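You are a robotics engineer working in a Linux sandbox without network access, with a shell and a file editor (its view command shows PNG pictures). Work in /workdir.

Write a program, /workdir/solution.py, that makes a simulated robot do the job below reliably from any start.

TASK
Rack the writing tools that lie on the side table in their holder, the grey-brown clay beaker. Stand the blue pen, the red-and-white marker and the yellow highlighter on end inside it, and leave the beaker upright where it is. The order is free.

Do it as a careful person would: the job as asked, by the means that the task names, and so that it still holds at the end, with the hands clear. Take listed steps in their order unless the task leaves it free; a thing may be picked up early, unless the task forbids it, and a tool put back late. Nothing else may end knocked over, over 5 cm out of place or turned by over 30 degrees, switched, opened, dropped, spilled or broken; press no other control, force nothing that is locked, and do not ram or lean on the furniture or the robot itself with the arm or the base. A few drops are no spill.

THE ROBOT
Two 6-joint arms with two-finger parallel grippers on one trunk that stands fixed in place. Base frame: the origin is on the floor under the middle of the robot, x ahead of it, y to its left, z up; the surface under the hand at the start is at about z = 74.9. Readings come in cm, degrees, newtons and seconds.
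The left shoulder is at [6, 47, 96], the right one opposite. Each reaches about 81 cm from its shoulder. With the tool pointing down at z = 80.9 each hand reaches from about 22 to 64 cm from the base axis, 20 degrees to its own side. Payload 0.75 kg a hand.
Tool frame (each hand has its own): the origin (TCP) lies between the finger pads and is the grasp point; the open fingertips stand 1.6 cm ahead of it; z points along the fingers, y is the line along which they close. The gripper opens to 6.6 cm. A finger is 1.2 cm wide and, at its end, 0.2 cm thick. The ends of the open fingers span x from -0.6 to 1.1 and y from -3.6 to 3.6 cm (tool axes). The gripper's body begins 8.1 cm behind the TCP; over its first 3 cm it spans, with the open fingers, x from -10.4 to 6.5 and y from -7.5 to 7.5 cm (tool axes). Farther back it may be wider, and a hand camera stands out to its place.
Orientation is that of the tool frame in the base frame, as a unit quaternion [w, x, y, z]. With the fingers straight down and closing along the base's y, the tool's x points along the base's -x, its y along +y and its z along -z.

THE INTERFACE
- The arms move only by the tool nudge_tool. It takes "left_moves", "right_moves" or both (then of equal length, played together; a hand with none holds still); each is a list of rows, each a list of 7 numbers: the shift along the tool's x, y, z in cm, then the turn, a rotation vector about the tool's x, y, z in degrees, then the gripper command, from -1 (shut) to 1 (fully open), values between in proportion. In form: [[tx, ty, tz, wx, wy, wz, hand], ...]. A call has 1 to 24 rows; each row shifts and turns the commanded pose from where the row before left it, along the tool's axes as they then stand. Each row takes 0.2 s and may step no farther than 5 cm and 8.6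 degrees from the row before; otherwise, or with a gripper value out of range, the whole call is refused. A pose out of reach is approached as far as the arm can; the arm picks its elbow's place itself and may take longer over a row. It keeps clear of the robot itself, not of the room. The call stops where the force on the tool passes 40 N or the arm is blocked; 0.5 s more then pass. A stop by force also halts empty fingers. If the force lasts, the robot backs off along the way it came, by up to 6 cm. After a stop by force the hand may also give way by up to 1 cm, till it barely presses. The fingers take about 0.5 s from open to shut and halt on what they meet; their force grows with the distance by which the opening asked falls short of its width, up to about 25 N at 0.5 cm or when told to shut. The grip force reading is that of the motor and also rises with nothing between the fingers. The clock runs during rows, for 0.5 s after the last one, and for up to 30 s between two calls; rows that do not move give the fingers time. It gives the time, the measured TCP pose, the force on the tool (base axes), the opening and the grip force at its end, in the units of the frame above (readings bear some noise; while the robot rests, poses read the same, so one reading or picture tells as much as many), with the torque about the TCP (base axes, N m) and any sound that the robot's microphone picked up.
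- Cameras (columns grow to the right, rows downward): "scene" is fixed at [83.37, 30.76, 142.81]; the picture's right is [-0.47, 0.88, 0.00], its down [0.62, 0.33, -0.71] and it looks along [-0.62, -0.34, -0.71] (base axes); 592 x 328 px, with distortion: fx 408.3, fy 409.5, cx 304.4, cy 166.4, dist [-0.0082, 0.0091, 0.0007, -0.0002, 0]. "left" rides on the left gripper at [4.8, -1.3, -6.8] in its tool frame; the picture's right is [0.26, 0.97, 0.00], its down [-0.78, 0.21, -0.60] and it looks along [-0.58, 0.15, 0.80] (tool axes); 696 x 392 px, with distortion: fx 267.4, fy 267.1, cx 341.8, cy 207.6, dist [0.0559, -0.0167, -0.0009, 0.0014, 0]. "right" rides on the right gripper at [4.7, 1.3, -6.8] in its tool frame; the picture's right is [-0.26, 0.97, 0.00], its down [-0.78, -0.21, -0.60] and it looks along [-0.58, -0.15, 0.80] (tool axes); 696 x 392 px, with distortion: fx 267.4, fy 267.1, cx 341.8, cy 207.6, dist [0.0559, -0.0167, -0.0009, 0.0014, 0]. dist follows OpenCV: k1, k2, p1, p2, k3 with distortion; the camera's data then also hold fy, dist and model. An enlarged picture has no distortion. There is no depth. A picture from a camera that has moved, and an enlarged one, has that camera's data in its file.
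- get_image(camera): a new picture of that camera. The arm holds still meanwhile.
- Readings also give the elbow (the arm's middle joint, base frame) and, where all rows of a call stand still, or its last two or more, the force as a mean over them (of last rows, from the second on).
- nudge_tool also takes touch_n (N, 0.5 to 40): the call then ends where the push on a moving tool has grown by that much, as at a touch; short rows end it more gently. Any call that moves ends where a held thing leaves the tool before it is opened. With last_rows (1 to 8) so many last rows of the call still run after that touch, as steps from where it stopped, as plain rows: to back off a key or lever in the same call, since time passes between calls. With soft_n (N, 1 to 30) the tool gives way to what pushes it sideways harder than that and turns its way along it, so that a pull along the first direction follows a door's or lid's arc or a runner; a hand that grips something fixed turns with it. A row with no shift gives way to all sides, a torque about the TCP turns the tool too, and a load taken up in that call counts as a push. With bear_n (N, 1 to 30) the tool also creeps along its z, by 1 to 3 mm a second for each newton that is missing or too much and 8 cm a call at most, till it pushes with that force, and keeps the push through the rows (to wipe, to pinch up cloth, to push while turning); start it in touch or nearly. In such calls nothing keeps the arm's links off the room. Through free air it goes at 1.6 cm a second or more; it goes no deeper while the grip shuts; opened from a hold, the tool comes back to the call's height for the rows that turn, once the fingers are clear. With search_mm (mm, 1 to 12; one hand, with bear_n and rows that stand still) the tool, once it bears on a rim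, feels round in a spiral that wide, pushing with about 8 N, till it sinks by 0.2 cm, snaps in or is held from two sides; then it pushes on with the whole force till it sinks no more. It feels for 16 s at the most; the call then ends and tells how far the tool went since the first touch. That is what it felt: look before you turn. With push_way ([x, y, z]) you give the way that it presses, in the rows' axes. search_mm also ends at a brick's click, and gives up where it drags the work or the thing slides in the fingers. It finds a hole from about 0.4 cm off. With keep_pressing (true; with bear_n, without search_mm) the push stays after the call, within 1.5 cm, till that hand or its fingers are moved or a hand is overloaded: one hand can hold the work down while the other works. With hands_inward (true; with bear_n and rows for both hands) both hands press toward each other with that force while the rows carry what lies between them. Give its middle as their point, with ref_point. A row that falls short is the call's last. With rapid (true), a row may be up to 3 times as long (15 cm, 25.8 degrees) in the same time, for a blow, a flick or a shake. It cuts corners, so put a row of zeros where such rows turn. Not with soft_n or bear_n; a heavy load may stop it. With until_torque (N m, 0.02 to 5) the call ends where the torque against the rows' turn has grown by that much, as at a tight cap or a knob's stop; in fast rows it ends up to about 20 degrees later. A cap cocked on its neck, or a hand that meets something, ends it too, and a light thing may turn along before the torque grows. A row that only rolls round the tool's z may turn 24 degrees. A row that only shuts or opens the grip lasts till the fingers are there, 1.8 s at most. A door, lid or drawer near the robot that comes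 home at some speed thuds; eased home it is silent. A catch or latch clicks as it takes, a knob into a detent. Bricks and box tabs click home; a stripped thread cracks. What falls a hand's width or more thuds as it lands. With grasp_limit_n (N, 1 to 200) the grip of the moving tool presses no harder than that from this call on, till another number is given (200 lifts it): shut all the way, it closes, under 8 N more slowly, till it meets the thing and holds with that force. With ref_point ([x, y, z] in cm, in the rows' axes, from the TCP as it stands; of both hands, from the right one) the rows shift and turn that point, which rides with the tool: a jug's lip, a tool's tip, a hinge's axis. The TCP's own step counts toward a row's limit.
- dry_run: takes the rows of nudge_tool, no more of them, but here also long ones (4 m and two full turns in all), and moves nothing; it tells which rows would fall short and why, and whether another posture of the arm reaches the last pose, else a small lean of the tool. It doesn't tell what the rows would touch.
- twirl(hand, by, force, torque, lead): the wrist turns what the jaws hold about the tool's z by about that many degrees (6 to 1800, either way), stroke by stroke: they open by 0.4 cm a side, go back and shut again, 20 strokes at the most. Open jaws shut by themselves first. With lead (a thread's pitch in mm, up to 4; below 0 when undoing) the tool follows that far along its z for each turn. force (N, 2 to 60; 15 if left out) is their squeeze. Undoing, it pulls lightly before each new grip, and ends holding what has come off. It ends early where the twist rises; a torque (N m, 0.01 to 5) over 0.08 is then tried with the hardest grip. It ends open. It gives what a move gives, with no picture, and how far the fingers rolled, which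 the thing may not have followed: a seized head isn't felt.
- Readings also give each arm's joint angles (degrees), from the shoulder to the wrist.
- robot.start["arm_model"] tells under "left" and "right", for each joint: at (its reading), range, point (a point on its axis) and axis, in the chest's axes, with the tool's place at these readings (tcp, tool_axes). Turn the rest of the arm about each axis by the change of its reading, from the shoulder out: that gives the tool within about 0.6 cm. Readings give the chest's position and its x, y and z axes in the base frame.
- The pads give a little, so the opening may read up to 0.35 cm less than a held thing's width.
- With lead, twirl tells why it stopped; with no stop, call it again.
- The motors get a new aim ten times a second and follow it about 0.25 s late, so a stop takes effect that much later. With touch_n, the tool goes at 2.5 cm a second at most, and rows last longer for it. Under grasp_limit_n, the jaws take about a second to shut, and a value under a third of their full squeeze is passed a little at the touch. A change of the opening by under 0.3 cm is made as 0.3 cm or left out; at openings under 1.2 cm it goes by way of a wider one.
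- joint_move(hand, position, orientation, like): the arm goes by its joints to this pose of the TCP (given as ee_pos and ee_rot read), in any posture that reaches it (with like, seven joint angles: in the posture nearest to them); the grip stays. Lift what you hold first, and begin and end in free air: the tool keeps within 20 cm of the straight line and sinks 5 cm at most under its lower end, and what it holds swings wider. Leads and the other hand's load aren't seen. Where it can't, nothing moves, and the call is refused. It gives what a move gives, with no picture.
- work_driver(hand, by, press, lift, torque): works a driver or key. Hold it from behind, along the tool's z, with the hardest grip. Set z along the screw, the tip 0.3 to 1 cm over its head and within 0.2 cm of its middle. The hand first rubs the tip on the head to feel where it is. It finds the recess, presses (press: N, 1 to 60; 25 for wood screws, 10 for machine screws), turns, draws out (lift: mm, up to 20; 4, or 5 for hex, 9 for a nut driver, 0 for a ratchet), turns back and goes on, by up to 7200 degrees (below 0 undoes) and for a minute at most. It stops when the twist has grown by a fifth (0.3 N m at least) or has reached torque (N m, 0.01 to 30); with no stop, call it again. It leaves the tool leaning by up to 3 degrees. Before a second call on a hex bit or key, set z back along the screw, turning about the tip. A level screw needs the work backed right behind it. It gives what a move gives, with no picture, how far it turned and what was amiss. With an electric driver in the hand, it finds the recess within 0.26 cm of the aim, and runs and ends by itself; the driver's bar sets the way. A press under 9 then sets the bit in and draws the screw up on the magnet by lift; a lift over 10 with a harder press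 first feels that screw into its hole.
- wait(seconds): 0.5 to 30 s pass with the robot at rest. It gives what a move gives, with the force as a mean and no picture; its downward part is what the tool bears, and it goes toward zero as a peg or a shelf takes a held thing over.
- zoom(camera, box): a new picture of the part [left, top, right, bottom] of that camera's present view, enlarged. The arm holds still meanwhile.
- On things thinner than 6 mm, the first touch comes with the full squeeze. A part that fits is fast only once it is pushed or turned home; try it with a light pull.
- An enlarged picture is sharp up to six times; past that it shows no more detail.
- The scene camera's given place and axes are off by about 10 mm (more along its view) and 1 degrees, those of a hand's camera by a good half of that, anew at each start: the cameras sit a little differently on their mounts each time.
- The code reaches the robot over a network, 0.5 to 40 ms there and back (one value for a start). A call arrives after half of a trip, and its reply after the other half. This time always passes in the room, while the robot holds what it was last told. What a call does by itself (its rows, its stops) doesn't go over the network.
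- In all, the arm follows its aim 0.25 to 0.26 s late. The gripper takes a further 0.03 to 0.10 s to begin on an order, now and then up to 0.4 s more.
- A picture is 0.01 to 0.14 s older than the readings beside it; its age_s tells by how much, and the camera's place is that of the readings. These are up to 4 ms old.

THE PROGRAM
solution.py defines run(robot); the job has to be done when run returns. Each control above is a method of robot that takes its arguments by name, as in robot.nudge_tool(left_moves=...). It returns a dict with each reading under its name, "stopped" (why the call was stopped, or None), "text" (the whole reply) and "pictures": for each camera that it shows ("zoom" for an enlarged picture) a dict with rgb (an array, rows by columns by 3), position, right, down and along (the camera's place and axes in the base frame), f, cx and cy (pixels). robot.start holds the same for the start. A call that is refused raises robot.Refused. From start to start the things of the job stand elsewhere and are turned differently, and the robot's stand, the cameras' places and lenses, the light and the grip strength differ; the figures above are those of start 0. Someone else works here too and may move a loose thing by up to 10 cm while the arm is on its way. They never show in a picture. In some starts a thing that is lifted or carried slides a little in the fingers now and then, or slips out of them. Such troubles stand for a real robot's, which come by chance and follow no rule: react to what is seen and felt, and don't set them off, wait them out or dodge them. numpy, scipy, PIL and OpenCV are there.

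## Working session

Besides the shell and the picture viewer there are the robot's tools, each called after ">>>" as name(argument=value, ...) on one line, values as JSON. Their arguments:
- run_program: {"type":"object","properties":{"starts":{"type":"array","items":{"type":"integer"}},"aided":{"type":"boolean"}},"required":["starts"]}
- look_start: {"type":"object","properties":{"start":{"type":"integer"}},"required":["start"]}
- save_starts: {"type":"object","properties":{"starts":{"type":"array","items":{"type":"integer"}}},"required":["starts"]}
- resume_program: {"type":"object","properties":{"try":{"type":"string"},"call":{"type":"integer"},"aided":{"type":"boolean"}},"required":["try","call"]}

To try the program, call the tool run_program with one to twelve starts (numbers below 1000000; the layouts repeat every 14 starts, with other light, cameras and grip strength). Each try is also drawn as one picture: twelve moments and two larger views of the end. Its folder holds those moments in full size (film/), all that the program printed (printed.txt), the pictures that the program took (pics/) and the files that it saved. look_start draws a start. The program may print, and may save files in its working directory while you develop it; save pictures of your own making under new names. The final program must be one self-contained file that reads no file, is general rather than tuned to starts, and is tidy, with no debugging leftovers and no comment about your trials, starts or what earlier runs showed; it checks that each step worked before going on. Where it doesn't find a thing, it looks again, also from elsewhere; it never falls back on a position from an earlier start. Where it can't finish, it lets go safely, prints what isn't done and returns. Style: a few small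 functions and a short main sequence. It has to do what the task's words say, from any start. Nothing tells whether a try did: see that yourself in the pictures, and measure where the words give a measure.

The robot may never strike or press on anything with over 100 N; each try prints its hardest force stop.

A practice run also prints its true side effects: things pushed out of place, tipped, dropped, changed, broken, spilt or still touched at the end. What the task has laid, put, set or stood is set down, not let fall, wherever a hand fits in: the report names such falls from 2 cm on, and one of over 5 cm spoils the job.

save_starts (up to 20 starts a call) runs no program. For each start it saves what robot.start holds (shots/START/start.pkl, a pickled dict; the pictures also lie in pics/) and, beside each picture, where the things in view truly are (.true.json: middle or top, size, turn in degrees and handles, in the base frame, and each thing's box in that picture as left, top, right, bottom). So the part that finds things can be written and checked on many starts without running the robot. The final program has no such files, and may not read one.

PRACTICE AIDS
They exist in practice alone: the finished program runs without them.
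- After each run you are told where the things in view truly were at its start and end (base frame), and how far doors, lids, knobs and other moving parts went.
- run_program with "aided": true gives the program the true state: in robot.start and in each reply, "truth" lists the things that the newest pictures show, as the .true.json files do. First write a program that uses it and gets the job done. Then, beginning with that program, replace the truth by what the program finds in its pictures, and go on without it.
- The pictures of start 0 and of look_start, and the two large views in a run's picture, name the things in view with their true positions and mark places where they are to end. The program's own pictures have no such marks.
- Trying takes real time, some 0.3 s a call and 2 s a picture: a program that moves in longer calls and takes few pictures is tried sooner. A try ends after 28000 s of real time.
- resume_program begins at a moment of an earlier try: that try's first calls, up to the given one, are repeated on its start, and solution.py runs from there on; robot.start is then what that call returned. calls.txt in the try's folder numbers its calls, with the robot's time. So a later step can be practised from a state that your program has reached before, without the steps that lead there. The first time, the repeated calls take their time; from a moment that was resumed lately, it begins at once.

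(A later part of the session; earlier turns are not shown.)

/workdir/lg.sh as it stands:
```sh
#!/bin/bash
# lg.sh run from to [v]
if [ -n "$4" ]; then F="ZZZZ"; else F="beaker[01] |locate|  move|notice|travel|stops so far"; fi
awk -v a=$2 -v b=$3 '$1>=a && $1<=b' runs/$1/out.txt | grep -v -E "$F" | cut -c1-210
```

```bash
cd /workdir && head -c 29000 src/d_job.py
```

```text
# ---------------------------------------------------------------- the room

class Room:
    """The two arms and what is known of the things on the table."""

    def __init__(self, robot):
        self.robot = robot
        self.arms = [Arm(robot, side) for side in ("left", "right")]
        self.arms[1].other, self.arms[0].other = self.arms
        self.scene_eye = np.array(robot.start["pictures"]["scene"]["position"])
        self.poses, self.racked, self.handled = {}, set(), set()
        self.misses = Counter()  # picks that failed, by pen and arm
        self.sightings = {}  # score and pose of each thing on the table as the scene camera had it
        self.resting_places = []  # poses in which a pen was seen on the table
        self.snags = []  # points in the beaker where a pen's tip was held up

    def place_beaker(self, foot):
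        for pen in self.racked:
            self.poses[pen] = self.poses[pen] + foot - self.poses[BEAKER][0]
        self.poses[BEAKER] = np.array([foot, foot + BEAKER.length * Z])

    def distance(self, points, skip=None):
        """From each point to the nearest thing or to the robot's own deck."""
        gaps = [np.maximum(points[..., 0] - DECK_X, points[..., 2] - DECK_Z)]
        for thing, pose in self.poses.items():
            if thing is BEAKER:
                gaps.append(to_column(points, pose[0], thing.radius, thing.length))
            elif thing is BOTTLE:
                gaps.append(np.minimum(to_column(points, pose[0], 3.4, 19), to_column(points, pose[0], 1.7, 27)) - 1)
            elif thing is not skip:
                gaps.append(to_segment(points, pose) - thing.radius)
        return np.min(gaps, 0)

    def clearance(self, arm, q, opening, skip=None):
        """Least gap between the arm and anything else; the fingers may touch the table."""
        middles, radii = arm.balls(q, opening)
        others, other_radii = arm.other.balls(arm.other.joints, 6.6)
        gaps = np.minimum(self.distance(middles, skip), (norm(middles[:, None] - others) - other_radii).min(1) - 2)
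        return min((gaps - radii).min(), (middles[:, 2] - radii - TABLE_Z)[2 * len(FINGER_BALLS):].min())

    def leeway(self, arm, q):
        """Least gap around the arm on its way, with its fingertips and what it holds."""
        tcp, axes, _ = arm.forward(q)
        load = tcp + (np.linspace(*arm.grip.pose, 8) if arm.grip else 1.6 * Z[None]) @ axes.T
        return min(self.clearance(arm, q, arm.opening), self.distance(load).min() - 1, load[:, 2].min() - TABLE_Z)


def sight(arm, q, eye, target):
    """How far the arm stays from the line of sight."""
    middles, radii = arm.balls(q, 1.5)
    return (to_segment(middles, np.array([eye, target])) - radii).min()


def free_way(room, arm, start, goal):
    """Joint angles, a few degrees apart, that lead to the goal with as much room as can be found."""
    at_ends = np.array([room.leeway(arm, start), room.leeway(arm, goal)]) - 0.5
    for spread in np.linspace(0, 50, 500):
        via = (start + goal) / 2 + spread * RNG.normal(size=6) * [0.5, 0.6, 0.6, 1, 0.6, 1]
        via = np.clip(via, JOINT_LOW, JOINT_HIGH)
        path = np.vstack([np.linspace(a, b, int(abs(a - b).max() / 4) + 2)[1:] for a, b in ((start, via), (via, goal))])
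        needed = np.minimum((at_ends + abs(path[:, None] - [start, goal]).max(2) / 15).min(1), 6 - spread / 15)
        if all(room.leeway(arm, q) > need for q, need in zip(path, needed)):
            say("  travel", arm.side, "spread", spread, "steps", len(path), at_ends)  # dev
            return np.vstack([start, path])
    raise Retry(f"no free way for the {arm.side} arm")


def keep_over_table(room, arm, path):
    """Bends the way of a carried pen down and toward the middle of the things, away from the table's edges."""
    middle = np.mean([pose.mean(0) for pose in room.poses.values()], 0) * FLAT + TABLE_Z * Z
    for _, i, way in itertools.product(range(25), range(1, len(path) - 1), (FLAT, Z)):
        tcp, axes, _ = arm.forward(path[i])
        q = arm.inverse(tcp + unit((middle - tcp - axes @ arm.grip.pose.mean(0)) * way), axes)
        if q is not None and abs(q - path[[i - 1, i + 1]]).max() < 6 and room.leeway(arm, q) > 6:
            path[i] = q


def travel(room, arm, goal):
    """Takes the arm, and what it holds, to the joint angles."""
    start = arm.inverse(arm.aim, arm.aim_axes, -JOINT_RESERVE)
    path = free_way(room, arm, arm.joints if start is None else start, goal)
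    if arm.grip:
        say("  way0", np.array([(lambda t, a, _: t + a @ arm.grip.pose.mean(0))(*arm.forward(q)) for q in path[::len(path) // 8 + 1]]).round())  # dev
        keep_over_table(room, arm, path)
        say("  way1", np.array([(lambda t, a, _: t + a @ arm.grip.pose.mean(0))(*arm.forward(q)) for q in path[::len(path) // 8 + 1]]).round())  # dev
    arm.follow([arm.forward(q)[:2] for q in path[1:]])
    if abs(arm.joints - goal).max() > 25:
        arm.aim, arm.aim_axes = arm.tcp, arm.axes
        raise Retry(f"the {arm.side} arm did not arrive")


def watch(room, arm, target, afresh=False, aside=False):
    """Parks the hand high up with its camera on the target; afresh, at another place than now.

    It keeps to its own side, unless the other hand holds a pen that has to be seen across the last line of view.
    """
    other, options = arm.other, []
    aside, last_eye = aside or not other.grip, arm.tcp if afresh else room.scene_eye
    for distance, bearing, height in itertools.product(range(27, 56, 4), range(65, 200, 10), (112, 118)):
        tcp = target * FLAT + distance * heading(-arm.sign * bearing) + height * Z
        axes = frame(target - tcp, Z) @ frame(Z - 0.2 * X - 0.1 * arm.sign * Y, -X).T
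        q = arm.inverse(tcp, axes, 6)
        if q is None or (-arm.sign * tcp[1] < 14 and aside) or room.clearance(arm, q, 6.6) < 7:
            continue
        ray = tcp + axes @ CAMERA - target
        score = 3 * min(sight(arm, q, room.scene_eye, target), 9) - angle(ray, Z) - abs(bearing - 125) / 8
        if not aside:
            score += 0.7 * min(90 - abs(angle(ray * FLAT, (last_eye - target) * FLAT) - 90), 50)
            for point in target, *np.linspace(*other.held_pose(), 3)[1:]:
                score += 4 * min(sight(other, other.joints, target + ray, point), 4)
        if BOTTLE in room.poses:
            score += 4 * min(to_segment(np.linspace(target - 9 * Z, tcp, 30), room.poses[BOTTLE]).min(), 8)
        if afresh:
            score += 2 * min(angle(ray, last_eye - target), 25) + 15 * RNG.random()
        options.append((score, q))
    arm.opening = 6.6
    travel(room, arm, best_of(options, f"no place for the {arm.side} hand to look from")[1])


def look_at_beaker(room):
    """Finds the beaker. Returns whole and close views from two or more places, shifted to agree on where it is."""
    watchers = [arm for arm in room.arms if not arm.grip]
    seen = [one for camera in ["scene"] + [arm.side for arm in watchers] for one in view_beaker(room.robot, camera)]
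    for attempt, arm in enumerate(itertools.cycle(watchers)):
        agreed = max(([b for b in seen if norm(a[2] - b[2]) < 8] for a in seen), key=len, default=[])
        if len(agreed) >= 2:
            break
        if attempt == 3:
            raise Retry("the beaker is not seen standing on the table")
        watch(room, arm, seen[-1][2] + 9 * Z if seen else somewhere_on_table(), afresh=True)
        seen += view_beaker(room.robot, arm.side)
    wholes, closes, feet = zip(*agreed)
    room.place_beaker(np.mean(feet, 0) * FLAT + TABLE_Z * Z)
    for whole, close, foot in agreed:
        whole.origin = close.origin = close.origin + room.poses[BEAKER][0] - foot
    say("  beaker", room.poses[BEAKER][0], [v.camera for v in wholes], np.array(feet) - room.poses[BEAKER][0])  # dev
    return wholes, closes


def check_undisturbed(room):
    """Raises Retry if the scene camera shows that a thing in plain sight has left its place."""
    view = View(room.robot, "scene")
    for thing, (score, pose) in room.sightings.items():
        if score > 0.45 and thing in room.poses:
            gap = min(sight(arm, arm.joints, view.origin, point) for arm in room.arms for point in np.linspace(*pose, 4))
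            note("notice", [view], thing, pose, was=score, now=table_score(thing, view, pose[None])[0], gap=gap)  # dev
            if gap > thing.radius + 2 and table_score(thing, view, pose[None])[0] < score / 3:
                raise Retry(f"the {thing.name} is not where it was")


def somewhere_on_table():
    return np.r_[WORK_AREA.mean(0) + RNG.uniform(-12, 8, 2), TABLE_Z]


def survey(room, afresh=False):
    """Parks the empty hands and finds everything anew that is not held."""
    target = room.poses[BEAKER][1] if BEAKER in room.poses else np.r_[WORK_AREA.mean(0), TABLE_Z]
    for arm in sorted(room.arms, key=lambda arm: arm.tcp[2]):
        if not arm.grip:
            if not room.poses:
                arm.find_camera()
            watch(room, arm, (target + somewhere_on_table()) / 2 if afresh else target, afresh, aside=True)
        if not arm.grip or norm(arm.offset) > 4.5:
            arm.correct(-arm.offset)
    wholes, closes = look_at_beaker(room)
    beaker, held = room.poses[BEAKER], [arm.grip.pen for arm in room.arms if arm.grip]
    for pen in [pen for pen in PENS if pen not in held]:
        last = room.poses.pop(pen, None)
        lying, pose = locate(pen, wholes, beaker)
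        standing, inside = find_in_beaker(pen, closes, beaker, last) if pen in room.handled else (0, None)
        say("  verdict", pen.name, "standing", standing, "lying", lying)  # dev
        if standing > max(0.2, 0.7 * lying) or (held and pen in room.racked):
            room.poses[pen] = inside
            room.racked.add(pen)
        else:
            room.racked.discard(pen)
            if lying:
                room.poses[pen] = pose
                room.resting_places.append(pose)
    score, pose = locate(BOTTLE, wholes, beaker)
    if score > 0.58:
        room.poses[BOTTLE] = pose
    view = View(room.robot, "scene")
    room.sightings = {thing: find_on_table(thing, view, pose.mean(0), 9)
                      for thing, pose in room.poses.items() if thing not in room.racked}
    [note("pose", [], thing, pose, rel=pose - beaker[0]) for thing, pose in room.poses.items()]  # dev


def locate(thing, views, beaker):
    """The summed score of the views that agree on the thing's pose on the table, and that pose or None."""
    found = [find_closely(thing, view) for view in views]
    [note("locate", [view], thing, pose, score=score) for view, (score, pose) in zip(views, found)]  # dev
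    found = [(score, pose) for score, pose in found if score > 0.25 and to_segment(beaker[0], pose) > 3]
    if not found:
        return 0, None
    scores, poses = map(np.array, zip(*found))
    middles = poses.mean(1)
    votes = scores * (norm(middles[:, None] - middles) < 3.5 + thing.radius)
    weights = votes[np.argmax((votes ** 6).sum(1))]
    best = np.argmax(weights)
    return weights.sum(), poses[best] - middles[best] + np.average(middles, 0, weights ** 2)


# ---------------------------------------------------------------- planning

def grip_at(pen, order, lean):
    """The grip got on a lying pen when the hand leans back over the gripped end, fingertips on the table."""
    along, _, down = turn(Y, -lean).T
    corner = np.array([-0.6 * np.sign(lean), 0, 1.6])
    head = Z * (corner @ down - pen.radius) / down[2] - along * pen.hold
    return Grip(pen, np.array([head, head + along * pen.length]), order)


def pick_opening(pen):
    return 2 * pen.radius + 2.2


def table_pose(grip, lying, roll):
    """Hand pose with the pen lying on the table, the hand rolled about it out of the upright."""
    along = axis_of(lying)
    return grip.hand_pose(lying, turn(along, roll) @ np.cross(along, Z))


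def table_options(room, arm, grip, lying):
    """Ways (score, (roll, joints of a pose above)) for the arm to come down on the lying pen with this grip."""
    along = axis_of(lying)
    for roll in (0, 8, -8, 16, -16, 24, -24):
        tcp, axes = table_pose(grip, lying, roll)
        up = unit(np.cross(axes[:, 1], along)) + along * max(0.45 - axes[:, 2] @ along, 0)  # keeps the pen in view
        low, at = arm.inverse(tcp - 1.5 * Z, axes), arm.inverse(tcp, axes)
        above = [q for height in (13, 10, 7) if (q := arm.inverse(tcp + height * up, axes)) is not None]
        if low is None or at is None or not above or abs(above[0] - low).max() > 70:
            continue
        gap = min(min(room.clearance(arm, q, pick_opening(grip.pen), grip.pen) for q in (at, above[-1])),
                  room.clearance(arm, above[0], 6.6, grip.pen) - 2)
        if gap > 0.3:
            score = 4 * np.log(min(gap, 4)) - (roll / 11) ** 2 + ease(low) + ease(above[0]) + len(above) / 2
            yield score, (roll, above[0])


def ease(q):
    """0 where the joints have room to spare, less near their limits."""
    return -ramp(np.minimum(q - JOINT_LOW, JOINT_HIGH - q), np.array([10, 8, 25, 25, 15, 25]), 0) ** 2 @ [1, 2, 3, 1, 1, 1]


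def slots(room, pen):
    """The best places (score, standing pose, entry point of the tip) for the pen, leaning on the rim all around."""
    middle = room.poses[BEAKER][0] * FLAT
    rings = np.linspace(0.5, FLOOR_RADIUS - pen.radius - 0.25, 4)
    feet = np.vstack([radius * heading(np.arange(0, 360, 15)) for radius in rings])
    found = []
    for side in heading(np.arange(0, 360, 30)):
        rim = side * (MOUTH_RADIUS - pen.radius - 0.35)
        foot, entry = np.tile(feet, (3, 1)), np.vstack([feet + share * (rim - feet) for share in (0, 0.3, 0.6)])
        tip, gate = middle + foot + FLOOR_Z * Z, middle + entry + RIM_Z * Z
        body = unit(middle + rim + RIM_Z * Z - tip) * pen.length
        deep = np.vstack([np.linspace(tip, gate, 12), np.linspace(tip, tip + body, 16)])
        high = np.vstack([np.linspace(gate - Z, gate + 5 * Z, 7), np.linspace(gate, gate + body / 2, 7)])
        deep_gap, high_gap = np.full(len(tip), 0.7), np.minimum(MOUTH_RADIUS - pen.radius - norm(entry), 1.3)
        for other in room.racked:
            deep_gap = np.minimum(deep_gap, to_segment(deep, room.poses[other]).min(0) - other.radius - pen.radius)
            high_gap = np.minimum(high_gap, to_segment(high, room.poses[other]).min(0) - other.radius - pen.radius)
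        score = 6 * (deep_gap + np.minimum(deep_gap, 0) + high_gap) - angle(body, Z) / 15
        if to_come := len(PENS) - 1 - len(room.racked):  # leave room for them, above all on the near side
            score -= to_come * norm(foot - 0.5 * side) + 4 * max(-side[0], 0)
        for snag in room.snags:
            score -= 5 * ramp(norm(deep - snag).min(0), 2, 0)
        best = np.argmax(score)
        if high_gap[best] > 0.3:
            found.append((score[best], np.array([tip[best] + body[best], tip[best]]), gate[best]))
    return found


def hover_height(room):
    """Height for a carried pen's tip that clears the beaker and the pens in it."""
    return max([RIM_Z] + [room.poses[pen][:, 2].max() for pen in room.racked])


def rack_options(room, arm, grip, places):
    """Ways (score, (standing pose, entry point, joints of a pose above)) to stand the gripped pen in the beaker."""
    rim = room.poses[BEAKER][1]
    inward = unit((arm.shoulder - rim) * FLAT)
    for (merit, standing, gate), closing in itertools.product(places, heading(np.arange(0, 360, 10))):
        tcp, axes = grip.hand_pose(standing, closing)
        down = arm.inverse(tcp, axes, 1)
        entering = None if down is None else arm.inverse(tcp + gate - standing[1] + 2 * Z, axes, 1)
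        if entering is None or np.abs(entering - down).max() > 50:
            continue
        over = tcp + gate - standing[1] + (hover_height(room) - RIM_Z) * Z
        above = [q for back in (0, 2, 4) if (q := arm.inverse(over + 5.5 * Z + back * inward, axes)) is not None]
        if not above or arm.inverse(over + Z, axes) is None:
            continue
        gaps = [room.clearance(arm, q, 2 * grip.pen.radius + 1, grip.pen) for q in (down, entering, above[0])]
        if gaps[0] < -0.4 or min(gaps[1:]) < 1.5:
            continue
        middles, radii = arm.balls(down, 0)
        palm_gap = (room.distance(middles, grip.pen) - radii)[2 * len(FINGER_BALLS):].min()
        view = min(sight(arm, entering, room.scene_eye, rim), sight(arm, entering, room.scene_eye, gate + 6 * Z) + 1, 3.5)
        score = merit + 4 * min(gaps[0], 0.8) + min(palm_gap, *gaps[1:], 4) + view + ease(down) + ease(entering)
        if palm_gap > 1.2:
            yield score + len(above) / 2 - abs(down[3]) / 100, (standing, gate, above[0])


def pick_options(room, pen, pose):
    """Ways (score, (whether that arm can rack it too, arm, grip, roll, joints above)) to take the lying pen."""
    places = slots(room, pen)
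    for arm, order, lean in itertools.product(room.arms, (1, -1), (27, 18, 9, 1)):
        grip = grip_at(pen, order, lean)
        if ways := list(table_options(room, arm, grip, pose[::order])):
            score, way = best_of(ways)
            racking = [option[0] for option in rack_options(room, arm, grip, places)]
            score += max(racking, default=-15) + lean / 20 - room.misses[pen, arm] * RNG.uniform(9, 13)
            yield score, (bool(racking), arm, grip, *way)


# ---------------------------------------------------------------- steps

def check_pen(room, arm, grip):
    """The pen's pose as the hand's camera has it; raises Retry if it is not where the grip was planned for.

    A pen that seems to lie too high or too low tells how far from the fingertips the camera sits.
    """
    pen, planned, view = grip.pen, room.poses[grip.pen], arm.look()
    score, seen = find_below(pen, view, planned)
    note("hover", [view], pen, seen, score=score, shift=seen - planned)  # dev
    same = 1 if angle(axis_of(seen), axis_of(planned)) < 90 else -1
    if score < 0.3 or norm(seen[::same] - planned).max() > 6 or angle(axis_of(seen[::same]), axis_of(planned)) > 22:
        raise Retry(f"the {pen.name} is not where it was")
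    grip.order *= same
    slide = at_height(seen[0], arm.tcp - view.origin, planned[0, 2]) - seen[0]
    arm.mount = arm.mount[0], arm.mount[1] + slide @ arm.axes
    return seen + slide


def aim_at_pen(room, arm, grip, roll):
    """Brings the open fingers down over the pen, guided by the hand's own camera. Returns the pose to grip in."""
    pen = grip.pen
    arm.find_camera()
    seen = check_pen(room, arm, grip)
    check_undisturbed(room)
    arm.correct((room.poses[pen] - seen).mean(0))
    seen += arm.offset
    arm.set_opening(pick_opening(pen))
    for height in (4.5, 2.5, 2.5, 2.5):
        tcp, axes = table_pose(grip, seen[::grip.order], roll)
        arm.steer(tcp + height * Z, axes, drop=3)
        view = arm.look()
        score, seen = track_on_table(pen, view, seen)
        tcp, axes = table_pose(grip, seen[::grip.order], roll)
        note("hover", [view], pen, seen, score=score, off=tcp - arm.tcp)  # dev
        if score < 0.05:
            break
        if height < 3 and norm((tcp - arm.tcp) * FLAT) < 0.8:
            return tcp, axes
    raise Retry(f"the {pen.name} is not under the fingers")


def pick(room, arm, grip, roll, above):
    """Takes the pen off the table."""
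    pen = grip.pen
    room.misses[pen, arm] += 1
    travel(room, arm, above)
    tcp, axes = aim_at_pen(room, arm, grip, roll)
    arm.lower(tcp - 2.5 * Z, axes, 0.6)
    sink = abs(axes[2, 1]) * (pick_opening(pen) / 2 - pen.radius)
    say("  touch", arm.tcp - tcp, "sink", sink)  # dev
    arm.ease_off(0.3)
    arm.opening = 2 * pen.radius + 0.4
    arm.move(arm.aim - 1.5 * sink * Z)
    arm.set_opening(0)
    if not 1.2 * pen.radius < arm.width < 2.6 * pen.radius:
        arm.set_opening(pick_opening(pen))
        raise Retry(f"the fingers missed the {pen.name}")
    arm.grip = grip
    room.handled.add(pen)
    room.misses[pen, arm] = room.misses[pen, arm.other] = 0
    del room.poses[pen]
    arm.rise(8)
    arm.correct(-arm.offset)


def measure_grip(room, arm, head_doubt, tip_doubt):
    """Corrects arm and grip so that the pen is read where it is seen against the beaker. Returns the tip's shift."""
    beaker, grip, expected, views = room.poses[BEAKER], arm.grip, arm.held_pose(), []
    order = slice(None, None, grip.order)
    for attempt, camera in enumerate(["scene"] + 4 * [arm.other.side]):
        if attempt > 1:
            watch(room, arm.other, beaker[1], afresh=True)
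        for whole, _, foot in view_beaker(room.robot, camera, beaker[0]):
            if norm(foot - beaker[0]) < 8:
                whole.origin = whole.origin + beaker[0] - foot
                views.append(whole.closer(expected.mean(0), 9 + 2 * tip_doubt))
        seen = find_in_hand(grip.pen, views, beaker, expected[order], (head_doubt, tip_doubt)[order])
        if seen is not None:
            at_head, at_tip = seen[order] - expected
            arm.correct((at_head + (at_tip - at_head) * grip.pen.hold / grip.pen.length) * FLAT)
            grip.pose = (seen[order] - arm.tcp) @ arm.axes
            return norm(at_tip)
    raise Retry(f"the {grip.pen.name} is not seen over the beaker")


def tip_pose(arm, tip, direction):
    """Hand pose near the present one that puts the held pen's tip there, pointing that way."""
    axes = swing(arm.aim_axes @ axis_of(arm.grip.pose), direction) @ arm.aim_axes
    return tip - axes @ arm.aim_axes.T @ arm.axes @ arm.grip.pose[1], axes


def enter_beaker(room, arm, gate, direction):
    """Brings the held pen's tip over its entry point, checked in the pictures, and down into the beaker's mouth."""
    check_undisturbed(room)
    measure_grip(room, arm, 2.5, 2.5)
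    for _ in range(5):
        arm.steer(*tip_pose(arm, gate * FLAT + (hover_height(room) + 1.3) * Z, direction), drop=3.5)
        measure_grip(room, arm, 0.8, 0.8)
        say("  off gate", arm.held_pose()[1] - gate, angle(axis_of(arm.held_pose()), direction))  # dev
        if norm((arm.held_pose()[1] - gate) * FLAT) < 0.45:
            return arm.lower(*tip_pose(arm, gate - 0.5 * Z, direction), 1.5) and measure_grip(room, arm, 0.6, 0.6) < 1.2
    raise Retry(f"the {arm.grip.pen.name} does not come to rest over the beaker")


def rack(room, arm):
    """Stands the held pen in the beaker and lets go."""
    pen = arm.grip.pen
    check_undisturbed(room)
    _, (standing, gate, above) = best_of(rack_options(room, arm, arm.grip, slots(room, pen)),
                                         f"no way into the beaker for the {pen.name}")
    direction = axis_of(standing)
    say(" rack", pen.name, standing - room.poses[BEAKER][0], "gate", gate - room.poses[BEAKER][0], "above", above)  # dev
    travel(room, arm, above)
    watch(room, arm.other, room.poses[BEAKER][1])
    if enter_beaker(room, arm, gate, direction) and arm.lower(*tip_pose(arm, (gate + standing[1]) / 2, direction), 1):
        with carrying_on():
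            measure_grip(room, arm, 0.8, 0.3)
        arm.lower(*tip_pose(arm, standing[1], direction), 1)
    say("  bottom", arm.held_pose() - standing)  # dev
    note("release", [View(room.robot, c).closer(room.poses[BEAKER][1], 12) for c in ("scene", arm.other.side)], pen, arm.held_pose(), rel=arm.held_pose() - room.poses[BEAKER][0])  # dev
    if arm.held_pose()[1, 2] > FLOOR_Z + 1.5:
        room.snags.append(arm.held_pose()[1])
        raise Retry(f"the {pen.name} met something on its way into the beaker")
    let_go(room, arm, 1.2)
    arm.rise(8, -direction)
    note("left", [View(room.robot, c).closer(room.poses[BEAKER][1], 12) for c in ("scene", arm.other.side)], pen, room.poses[pen])  # dev
    arm.rise(4, Z - arm.aim_axes[:, 2] * FLAT)


def let_go(room, arm, play):
    grip, pose = arm.grip, arm.held_pose()
    arm.ease_off(0.8)
    arm.grip, room.poses[grip.pen] = None, pose[::grip.order]
    arm.set_opening(2 * grip.pen.radius + play, 3)


def free_spots(room, pen):
    """Lying poses at or between the places where things have been seen on the table, the roomiest first."""
    hull = cv2.convexHull(np.float32(np.vstack([*room.resting_places, room.poses[BEAKER]])[:, :2]))
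    middles = np.column_stack([RNG.uniform(hull.min((0, 1)), hull.max((0, 1)), (600, 2)), np.zeros(600)])
    poses = pose_from(middles, heading(RNG.uniform(0, 360, 600)), pen.length)
    poses = resting(pen, np.vstack([poses, room.resting_places, np.flip(room.resting_places, 1)]))
    inset = np.array([min(cv2.pointPolygonTest(hull, tuple(end[:2]), True) for end in pose) for pose in poses])
    gaps = room.distance(np.linspace(poses[:, 0], poses[:, 1], 10), pen).min(0)
    return [poses[i] for i in np.argsort(-np.minimum(gaps, 9) - np.minimum(inset, 3)) if inset[i] > -1 and gaps[i] > 2]


def lay_down(room, arm):
    """Lays the held pen on the table, if possible where one of the arms can rack it from."""
    grip, options = arm.grip, []
    for lying in free_spots(room, grip.pen):
        if ways := list(table_options(room, arm, grip, lying)):
            handy = any(way[0] and score > 10 for score, way in pick_options(room, grip.pen, lying[::grip.order]))
            options.append((handy, (lying, *best_of(ways)[1])))
            if handy or len(options) == 12:
                break
    _, (lying, roll, above) = best_of(options, f"no place to lay the {grip.pen.name} down")
    say(" lay down", lying, roll)  # dev
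    travel(room, arm, above)
    tcp, axes = table_pose(grip, lying, roll)
    arm.steer(tcp + 3.5 * Z, axes, drop=3)
    arm.lower(tcp - 3 * Z, axes, 0.6)
    let_go(room, arm, 1.5)
    arm.rise(8)


def put_away(room, pen):
    """Picks the pen up and racks it, unless it has to be handed to the other arm by way of the table."""
    score, (direct, arm, *way) = best_of(pick_options(room, pen, room.poses[pen]), f"the {pen.name} cannot be reached")
    say("== pick", pen.name, arm.side, "order", way[0].order, "lean", 90 - angle(axis_of(way[0].pose), Z), "roll", way[1], direct, score)  # dev
    room.snags = []
    pick(room, arm, *way)
    for _ in range(4 if direct else 0):
        with carrying_on():
            rack(room, arm)
        if not arm.grip:
            return
        arm.rise(max(hover_height(room) + 5 - arm.held_pose()[1, 2], 1))
        survey(room)


def free_hands(room):
    """Lifts the hands from among the things and lays down what they still hold."""
    for arm in room.arms:
        if arm.tcp[2] < RIM_Z + 8:
            with carrying_on():
                arm.rise(10)
        if arm.grip:
            lay_down(room, arm)


def run(robot):
    room, attempts, afresh = Room(robot), Counter(), False
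    for _ in range(20):
        with carrying_on():
            free_hands(room)
            survey(room, afresh)
            if len(room.racked) == len(PENS):
                print("The pen, the marker and the highlighter stand in the beaker.")
                return
            lying = [pen for pen in PENS if pen in room.poses and pen not in room.racked]
            afresh = not lying or (BOTTLE not in room.poses and not afresh)
            if not afresh:
                pen = min(lying, key=lambda pen: attempts[pen] // 3)
                attempts[pen] += 1
                put_away(room, pen)
    with carrying_on():
        free_hands(room)
        survey(room)
    print("Not seen standing in the beaker:", ", ".join(pen.name for pen in PENS if pen not in room.racked) or "none")
```

```bash
cd /workdir && tail -c +29001 src/d_job.py; echo ------; cat src/z_dev.py
```

```text
------


import builtins, pickle, time
_LOG, _OUT, _TRUTH, _T = [], [], {}, [0]
_NM = {'pen': 'pen', 'marker': 'marker pen', 'highlighter': 'highlighter', 'beaker': 'clay beaker', 'bottle': 'glass water bottle'}
def _f(a):
    if isinstance(a, (float, np.floating)): return f'{a:.2f}'
    if isinstance(a, np.ndarray): return str((np.round(a, 1) + 0).tolist()).replace(' ', '')
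    if isinstance(a, list): return '[' + ','.join(_f(x) for x in a) + ']'
    return str(a)
def say(*a): _OUT.append(f'{_T[0]:5.0f} ' + ' '.join(_f(x) for x in a))
def print(*a): say('!!', *a); builtins.print(*a)
def note(tag, views, thing, pose, **kw):
    t = _TRUTH.get(_NM[thing.name]) if thing else None
    extra = []
    if t and pose is not None:
        extra = ['TRUE-err', pose.mean(0) - t['centre']]
        if 'rel' in kw: extra += ['REL-err', kw['rel'].mean(0) - (np.array(t['centre']) - _TRUTH['clay beaker']['centre'] + [0, 0, 4.7]), 'foot', t['foot_top_z'][0]]
    say(f'  #{len(_LOG)}', tag, thing and thing.name, [v.camera for v in views], *[x for k, v in kw.items() for x in (k, v)], *extra)
    _LOG.append(dict(tag=tag, thing=thing and thing.name, pose=pose, kw=kw, truth=dict(_TRUTH),
                     views=[dict(camera=v.camera, origin=v.origin, axes=v.axes, pic=v.picture) for v in views]))
class _Spy:
    def __init__(s, r): s.r = r; s.start = r.start; s.Refused = r.Refused
    def __getattr__(s, n):
        def call(**kw):
            r = getattr(s.r, n)(**kw)
            for t in r.get('truth', []):
                o = _TRUTH.get(t['name'])
                if o and t['name'] in ('clay beaker', 'glass water bottle') and (norm(np.subtract(t['centre'], o['centre'])) > .25 or abs(t['tilt'] - o['tilt']) > 2): say('!! TRUE moved', t['name'], t['centre'], t['tilt'])
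                _TRUTH[t['name']] = t
            _T[0] = r.get('time_s', _T[0])
            if n == 'nudge_tool':
                for l in r['text'].split('\n'):
                    if not l.startswith(('time_s', 'left_', 'right_', 'chest', 'left joints', 'right joints')): say('!! TEXT', l)
            return r
        return call
_run = run
def run(robot):
    t0 = time.process_time()
    try: _run(_Spy(robot))
    finally:
        say('cpu', time.process_time() - t0)
        open('out.txt', 'w').write('\n'.join(_OUT) + '\n')
        for e in _LOG:
            for v in e['views']:
                if v['pic']['rgb'].ndim == 3: v['pic']['rgb'] = cv2.imencode('.jpg', v['pic']['rgb'][..., ::-1], [1, 96, cv2.IMWRITE_JPEG_SAMPLING_FACTOR, cv2.IMWRITE_JPEG_SAMPLING_FACTOR_444])[1]
        pickle.dump(_LOG, open('log.pkl', 'wb'))
```

```bash
cd /workdir && cat t25.py; cat ed.py; ls runs | tail -30; python3 t25.py 014 015 | tail -40
```

```text
import pickle,glob,numpy as np,sys
R=[]
for f in sorted(sum([glob.glob(f'runs/{b}_*/log.pkl') for b in sys.argv[1:]],[])):
    L=pickle.load(open(f,'rb'));bs=1
    for i,e in enumerate(L):
        if e['tag']=='beaker1' and e['views'][0]['camera']=='scene': bs=e['kw']['score']
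        if e['tag']=='air':
            t=e['truth'][{'marker':'marker pen'}.get(e['thing'],e['thing'])]
            err=e['kw']['rel'].mean(0)-(np.array(t['centre'])-e['truth']['clay beaker']['centre']+[0,0,4.7])
            R.append((e['kw']['support'][-2],bs if e['views'][0]['camera']=='scene' else 2,np.linalg.norm(err[:2]),abs(err[2]),e['kw']['rel'][:,2].min(),len(e['views'])))
            if R[-1][2]>.8 and R[-1][4]<16.5: print(f[5:17],i,e['thing'],np.round(R[-1],2))
R=np.array(R)
for c,bins in((0,[0,.1,.2,.3,.4,.5,.6,1]),(1,[.4,.5,.6,.7,.8,1,3]),(5,[1.5,2.5,6])):
  for a,b in zip(bins,bins[1:]):
    m=R[(R[:,c]>a)&(R[:,c]<=b)&(R[:,4]>7)]
    if len(m):print(c,a,b,len(m),np.percentile(m[:,2],[50,90,100]).round(2),np.percentile(m[:,3],[50,90,100]).round(2),'deep',((R[:,c]>a)&(R[:,c]<=b)&(R[:,4]<7)).sum())
import re
def sub(path, old, new):
    path='/workdir/src/'+path
    s=open(path).read()
    assert s.count(old)==1,(path,old[:60],s.count(old))
    open(path,'w').write(s.replace(old,new))
def func(path,name,new,indent=''):
    path='/workdir/src/'+path
    s=open(path).read()
    a=s.index(f'\n{indent}def {name}(')+1
    rest=s[a:].split('\n')
    n=1
    while n<len(rest) and (rest[n]=='' or rest[n].startswith(indent+' ')): n+=1
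    while rest[n-1]=='' : n-=1
    old='\n'.join(rest[:n])
    if not new: old=old+('\n\n' if indent else '\n\n\n')
    assert s.count(old)==1
    open(path,'w').write(s.replace(old,new.strip('\n')))
A,B,C,D='a_head.py','b_vision.py','c_arm.py','d_job.py'
013_start3
013_start4
013_start5
013_start7
013_start8
013_start9
014_start10
014_start15
014_start16
014_start17
014_start18
014_start19
014_start20
014_start21
014_start22
014_start23
014_start3
014_start7
015_start24
015_start25
015_start26
015_start27
015_start28
015_start29
015_start30
015_start31
015_start32
015_start33
015_start34
015_start35
014_start10/ 164 pen [ 0.83  2.    1.5   0.72 15.46  2.  ]
014_start10/ 169 pen [ 0.    0.69  1.67  0.36 15.76  2.  ]
014_start10/ 172 pen [ 0.    0.69  1.56  0.67 15.44  2.  ]
014_start10/ 175 pen [ 0.77  0.69  1.89  0.83 15.24  3.  ]
014_start10/ 180 pen [0.   0.6  2.09 0.93 8.79 2.  ]
014_start10/ 183 pen [0.82 0.6  1.35 0.27 9.67 3.  ]
014_start10/ 188 pen [0.   0.69 1.28 0.25 5.08 2.  ]
014_start19/ 42 highlighter [ 0.46  0.9   0.81  0.8  13.16  2.  ]
014_start23/ 39 highlighter [ 0.54  0.92  1.21  0.11 14.91  2.  ]
014_start3/l 89 marker [ 0.51  0.71  0.86  0.56 16.11  2.  ]
014_start7/l 151 pen [ 0.26  0.71  0.8   0.22 15.82  2.  ]
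015_start24/ 39 highlighter [ 0.52  0.84  0.83  0.35 15.03  2.  ]
015_start24/ 242 pen [ 0.5   0.75  0.81  1.   15.69  2.  ]
015_start29/ 140 marker [ 0.22  0.45  1.4   1.14 15.31  2.  ]
015_start29/ 145 marker [ 0.16  0.5   0.89  0.76 13.58  2.  ]
015_start29/ 150 marker [0.24 0.49 1.06 0.75 9.19 2.  ]
015_start29/ 155 marker [0.16 0.7  0.86 0.95 5.2  2.  ]
015_start33/ 197 pen [ 0.32  0.82  1.06  0.4  15.71  2.  ]
015_start33/ 202 pen [ 0.32  0.81  0.89  0.41 15.32  2.  ]
015_start33/ 207 pen [0.43 0.8  0.86 0.18 9.31 2.  ]
0 0 0.1 4 [1.04 1.64 1.67] [0.37 0.58 0.67] deep 2
0 0.1 0.2 9 [0.56 0.89 0.89] [0.57 0.76 0.76] deep 6
0 0.2 0.3 9 [0.68 1.13 1.4 ] [0.21 0.83 1.14] deep 10
0 0.3 0.4 29 [0.35 0.71 1.06] [0.16 0.71 2.03] deep 13
0 0.4 0.5 56 [0.38 0.77 2.31] [0.27 0.7  1.44] deep 15
0 0.5 0.6 61 [0.26 0.73 1.21] [0.21 0.56 1.31] deep 13
0 0.6 1 84 [0.24 0.54 1.89] [0.16 0.55 0.92] deep 16
1 0.4 0.5 2 [1.23 1.36 1.4 ] [0.95 1.1  1.14] deep 1
1 0.5 0.6 11 [0.56 1.35 2.09] [0.27 0.76 0.93] deep 5
1 0.6 0.7 21 [0.34 1.56 1.89] [0.31 0.67 0.83] deep 9
1 0.7 0.8 85 [0.32 0.65 2.31] [0.25 0.69 2.03] deep 34
1 0.8 1 122 [0.27 0.73 1.21] [0.16 0.52 1.44] deep 23
1 1 3 12 [0.28 0.63 1.5 ] [0.56 0.81 0.92] deep 4
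5 1.5 2.5 249 [0.3  0.73 2.09] [0.2  0.66 2.03] deep 73
5 2.5 6 4 [1.62 2.19 2.31] [0.67 0.88 0.9 ] deep 3
```

```bash
cd /workdir && ./lg.sh 014_start10 0 9999 v 2>/dev/null | grep -n -E '#(15[5-9]|1[6-8][0-9]) ' | cut -c1-260; python3 show.py 4 1600 014_start10:160,161,162,163,164,175
```

```text
300:  223   #155 beaker0 beaker [right] score 0.69 TRUE-err [4.2,1.8,0.1]
301:  223   #156 beaker1 beaker [right] score 0.56 tilt 4.28 TRUE-err [2.3,0.9,1.5]
302:  223   #157 air pen [scene,right,right] support [0.00,0.45,0.74] shift [[0.1,3.3,-1.1],[0.1,1.9,-0.5]] rel [[3.7,6.8,31.0],[1.6,0.9,18.2]] TRUE-err [-0.1,2.5,-0.9] REL-err [0.9,2.1,-0.9] foot 93.50
305:  226   #158 beaker0 beaker [scene] score 0.70 TRUE-err [0.7,-0.7,0.1]
306:  226   #159 beaker1 beaker [scene] score 0.54 tilt 0.57 TRUE-err [-2.1,-3.0,-8.8]
307:  226   #160 beaker0 beaker [right] score 0.69 TRUE-err [4.2,1.7,0.1]
308:  226   #161 beaker1 beaker [right] score 0.59 tilt 1.43 TRUE-err [3.0,1.3,0.9]
311:  232   #162 beaker0 beaker [right] score 0.72 TRUE-err [0.3,-4.1,0.1]
312:  232   #163 beaker1 beaker [right] score 0.81 tilt 6.35 TRUE-err [1.5,-1.9,-2.2]
313:  232   #164 air pen [right,right] support [0.83,0.84] shift [[-0.1,-1.1,0.2],[-0.2,-0.8,0.1]] rel [[3.3,2.6,28.9],[1.4,-1.6,15.5]] TRUE-err [-0.2,1.6,-0.7] REL-err [0.7,1.3,-0.7] foot 90.80
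317:  235   #165 beaker0 beaker [scene] score 0.78 TRUE-err [0.1,-1.5,0.1]
318:  235   #166 beaker1 beaker [scene] score 0.69 tilt 1.04 TRUE-err [-0.2,-1.2,-0.3]
319:  235   #167 beaker0 beaker [right] score 0.73 TRUE-err [0.3,-4.1,0.1]
320:  235   #168 beaker1 beaker [right] score 0.82 tilt 6.24 TRUE-err [1.5,-1.7,-2.3]
321:  235   #169 air pen [scene,right] support [0.00,0.88] shift [[0.0,0.1,0.3],[0.0,0.1,0.3]] rel [[3.0,3.7,29.1],[1.2,-0.8,15.8]] TRUE-err [-0.2,1.8,-0.4] REL-err [0.8,1.5,-0.4] foot 90.70
324:  242   #170 beaker0 beaker [right] score 0.71 TRUE-err [4.1,1.7,0.1]
325:  242   #171 beaker1 beaker [right] score 0.56 tilt 5.42 TRUE-err [2.9,1.3,1.1]
326:  242   #172 air pen [scene,right] support [0.00,0.86] shift [[0.0,0.0,0.0],[0.0,0.0,0.0]] rel [[3.0,3.6,28.8],[1.2,-0.8,15.4]] TRUE-err [-0.2,1.7,-0.7] REL-err [0.8,1.4,-0.7] foot 90.70
329:  248   #173 beaker0 beaker [right] score 0.74 TRUE-err [0.2,-2.9,0.1]
330:  248   #174 beaker1 beaker [right] score 0.82 tilt 6.24 TRUE-err [1.2,-1.3,-1.8]
331:  248   #175 air pen [scene,right,right] support [-0.00,0.77,0.83] shift [[0.0,0.2,-0.1],[0.0,0.5,-0.2]] rel [[3.0,3.8,28.7],[1.2,-0.4,15.2]] TRUE-err [-0.2,2.0,-0.8] REL-err [0.8,1.7,-0.8] foot 90.70
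338:  252   #176 beaker0 beaker [scene] score 0.64 TRUE-err [-0.8,-1.5,0.1]
339:  252   #177 beaker1 beaker [scene] score 0.60 tilt 0.73 TRUE-err [1.4,0.3,6.5]
340:  252   #178 beaker0 beaker [right] score 0.73 TRUE-err [0.2,-3.0,0.1]
341:  252   #179 beaker1 beaker [right] score 0.76 tilt 5.04 TRUE-err [1.3,-1.1,-1.9]
342:  252   #180 air pen [scene,right] support [0.00,0.85] shift [[-0.7,0.1,-0.1],[-0.2,0.6,-0.3]] rel [[2.5,3.8,22.3],[1.2,-0.3,8.8]] TRUE-err [-0.5,2.4,-0.9] REL-err [0.4,2.0,-0.9] foot 84.40
345:  258   #181 beaker0 beaker [right] score 0.64 TRUE-err [3.3,1.6,0.1]
346:  258   #182 beaker1 beaker [right] score 0.56 tilt 2.16 TRUE-err [2.6,1.3,0.5]
347:  258   #183 air pen [scene,right,right] support [0.00,0.82,0.84] shift [[-0.7,0.0,0.4],[-0.5,-0.7,0.6]] rel [[2.4,3.6,22.8],[0.8,-1.6,9.7]] TRUE-err [-0.7,1.7,-0.3] REL-err [0.2,1.3,-0.3] foot 84.40
353:  262   #184 beaker0 beaker [scene] score 0.74 TRUE-err [0.1,-1.3,0.1]
354:  262   #185 beaker1 beaker [scene] score 0.69 tilt 0.47 TRUE-err [0.4,-0.8,1.9]
355:  262   #186 beaker0 beaker [right] score 0.61 TRUE-err [3.0,1.5,0.1]
356:  262   #187 beaker1 beaker [right] score 0.54 tilt 2.16 TRUE-err [2.6,1.3,0.5]
357:  262   #188 air pen [scene,right] support [0.00,0.65] shift [[0.5,-0.3,0.0],[0.1,-0.1,0.0]] rel [[3.5,2.9,18.4],[1.2,-1.4,5.1]] TRUE-err [-0.4,1.5,-0.3] REL-err [0.5,1.2,-0.3] foot 79.80
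360:  267   #189 beaker0 beaker [right] score 0.68 TRUE-err [0.4,-3.1,0.1]
```

View /workdir/pics/a.png

```text
read_image /workdir/pics/a.png failed: ret.returncode=1, ret.stderr=b'convert: the picture is 6400x4800 pixels; each side may be at most 4096\n'
```

```bash
cd /workdir && python3 show.py 4 420 014_start10:160,161,162,163,164,175
```

```text
(no output)
```

View /workdir/pics/a.png

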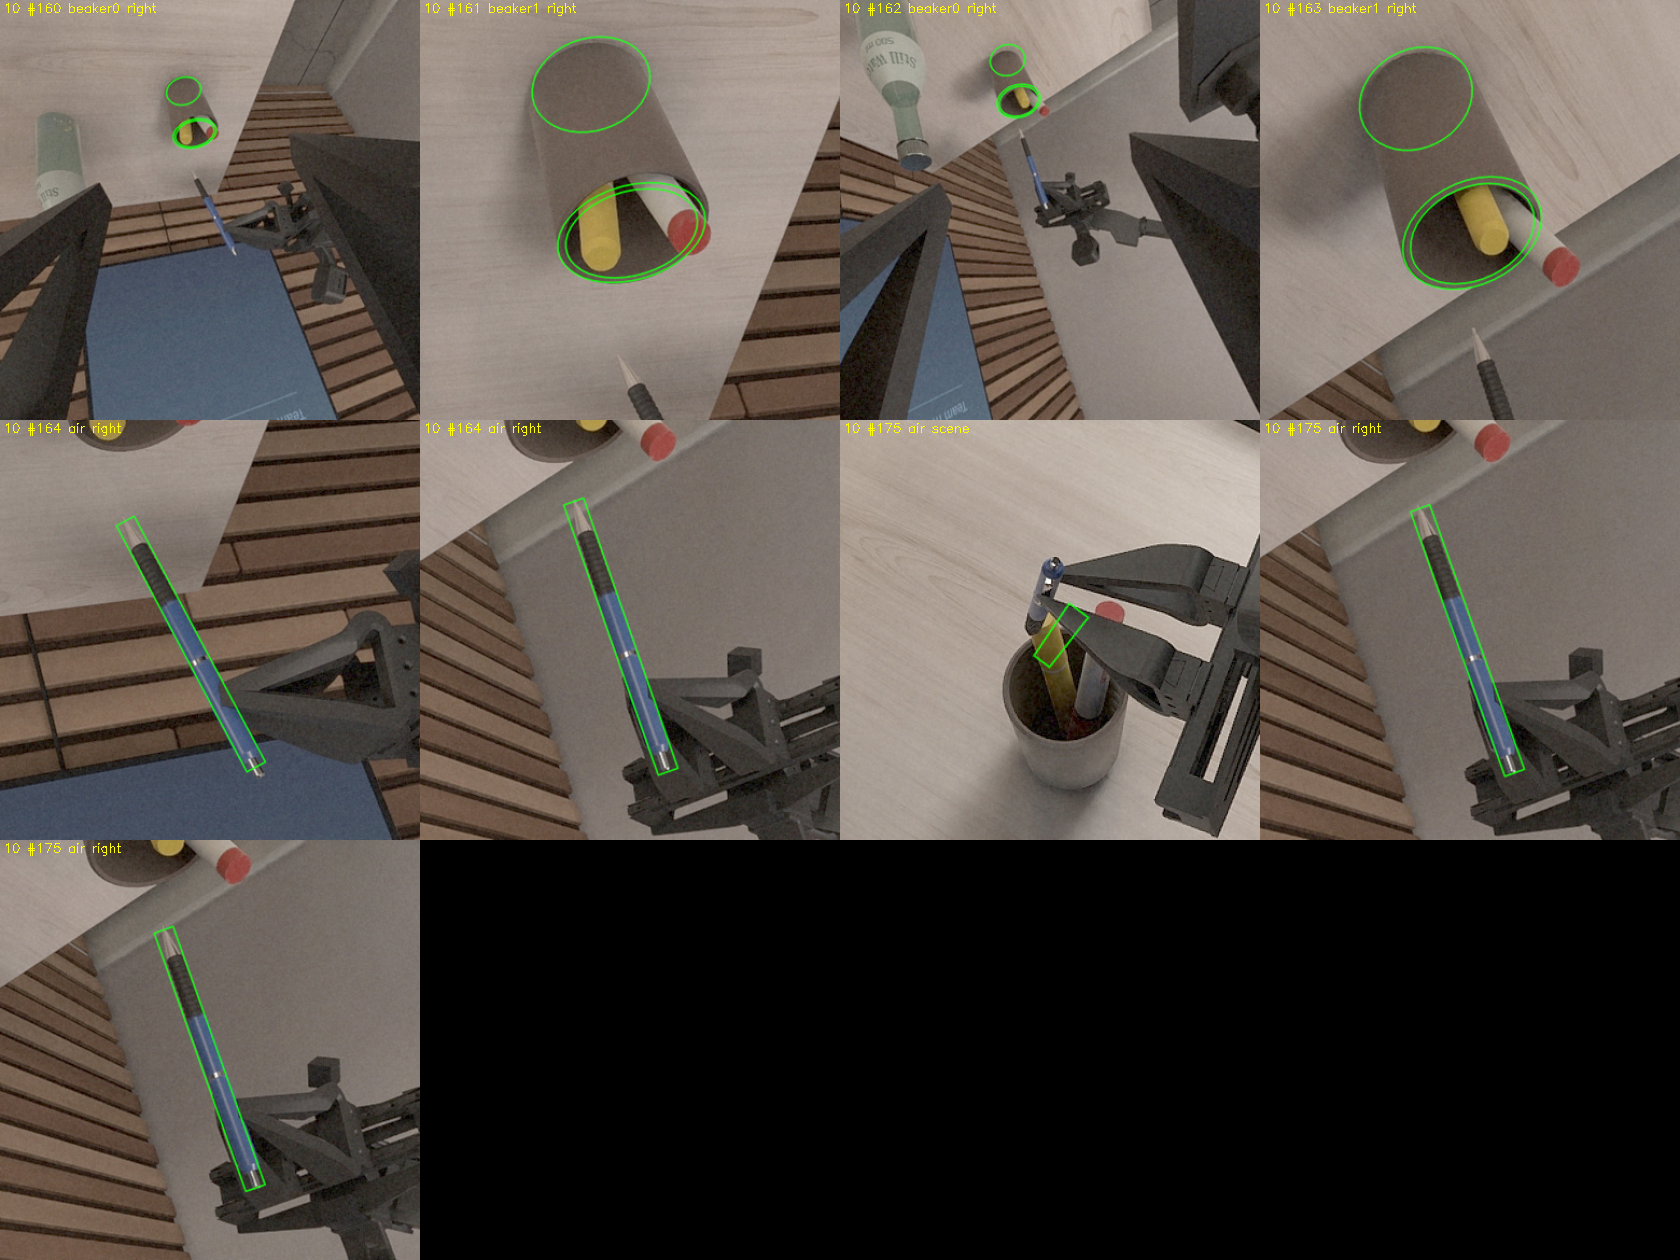

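```bash
cd /workdir && cat t24.py
```

```text
"""planner simulation: t24.py 'old=>new' ... (text replacements on the source)"""
import glob,sys,json,pickle
src=''.join(open(f).read() for f in sorted(glob.glob('/workdir/src/[a-e]_*.py')))
for a in sys.argv[1:]:
    o,n=a.split('=>');assert src.count(o)==1,o;src=src.replace(o,n)
exec(src)
def note(*a,**k):pass
def say(*a):pass
from multiprocessing import Pool
cv2.setNumThreads(1)
NM={PEN:'pen',MARKER:'marker pen',HIGHLIGHTER:'highlighter',BEAKER:'clay beaker',BOTTLE:'lid'}
def travel(room,arm,q): arm.joints=q;arm.tcp,arm.axes,_=arm.forward(q)
def job(k):
    s=k%14;r=np.random.default_rng(k)
    class R: start=pickle.load(open(f'shots/{s}/start.pkl','rb'))
    room=Room(R);T={t['name']:t for j in glob.glob(f'shots/{s}/pics/*.true.json') for t in json.load(open(j))['things']}
    sh=r.normal(size=3)*FLAT*.7
    for th,n in NM.items():
        room.poses[th]=resting(th,pose_from(np.array(T[n]['centre'])+sh+(th is BOTTLE)*r.normal(size=3),heading(T[n]['yaw']),th.length)[None])[0]
    for arm in room.arms: watch(room,arm,room.poses[BEAKER][1],aside=True)
    out=[]
    for pen in PENS:
        sc,(direct,arm,grip,roll,_)=best_of(pick_options(room,pen,room.poses[pen]));del room.poses[pen]
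        c=[(arm,grip)] if direct else [(a,grip_at(pen,1,l)) for a in room.arms for l in (27,18,9)]
        places=slots(room,pen)
        sc,(arm,grip,standing,gate)=best_of((o[0],(a,g,*o[1][:2])) for a,g in c for o in rack_options(room,a,g,places))
        _,(standing,gate,above)=best_of(rack_options(room,arm,grip,places))
        axes=arm.forward(above)[1];q=arm.inverse(standing[1]-axes@grip.pose[1],axes,-JOINT_RESERVE)
        deep=np.vstack([np.linspace(standing[1],gate,12),np.linspace(*standing,16)])
        dg=min([to_segment(deep,room.poses[o]).min()-o.radius-pen.radius for o in room.racked],default=1)
        side=unit((standing[0]-room.poses[BEAKER][0])*FLAT);b=room.poses[BEAKER][0]*FLAT
        out.append((direct,dg,room.clearance(arm,q,2*pen.radius+1,pen),sight(arm,q,room.scene_eye,room.poses[BEAKER][1]),np.degrees(np.arctan2(side[1],side[0])),angle(standing[0]-standing[1],Z),roll,arm.sign))
        u=r.normal(size=3),r.random()
        side=turn(Z,u[0][0]*14)@side;foot=standing[1]*FLAT-b+.3*u[0][[1,2,0]]*FLAT
        if pen is MARKER and u[1]<.25: foot=-.8*side
        foot=unit(foot)*min(norm(foot),FLOOR_RADIUS-pen.radius)+b+FLOOR_Z*Z
        room.poses[pen]=np.array([foot,foot+pen.length*unit(b+side*(MOUTH_RADIUS-pen.radius)+RIM_Z*Z-foot)]);room.racked.add(pen)
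    return out
def safe(k):
    try: return job(k)
    except Retry: print('FAIL',k);return [[np.nan]*8]*3
with Pool(2) as P: a=np.array(P.map(safe,range(56),1),float)
for k in range(14): print(k,' | '.join(' '.join(f"{'' if o[0] else '*'}{'R' if o[7]>0 else 'L'}{o[4]:4.0f}/{o[5]:2.0f}"+(f" {o[1]:4.1f} {o[2]:4.1f}" if j else '') for j,o in enumerate(a[i])) for i in (k,k+14,k+28)))
for j in range(3): print(PENS[j].name,'indirect',(a[:,j,0]==0).sum(),'deep',np.nanpercentile(a[:,j,1],[0,10,25,50]).round(2),'finger',np.nanpercentile(a[:,j,2],[0,10,25,50]).round(2),'hidden',(a[:,j,3]<1).sum(),'roll',np.nanmean(abs(a[:,j,6])).round(1),'tilt',np.nanmean(a[:,j,5]).round(1))
```

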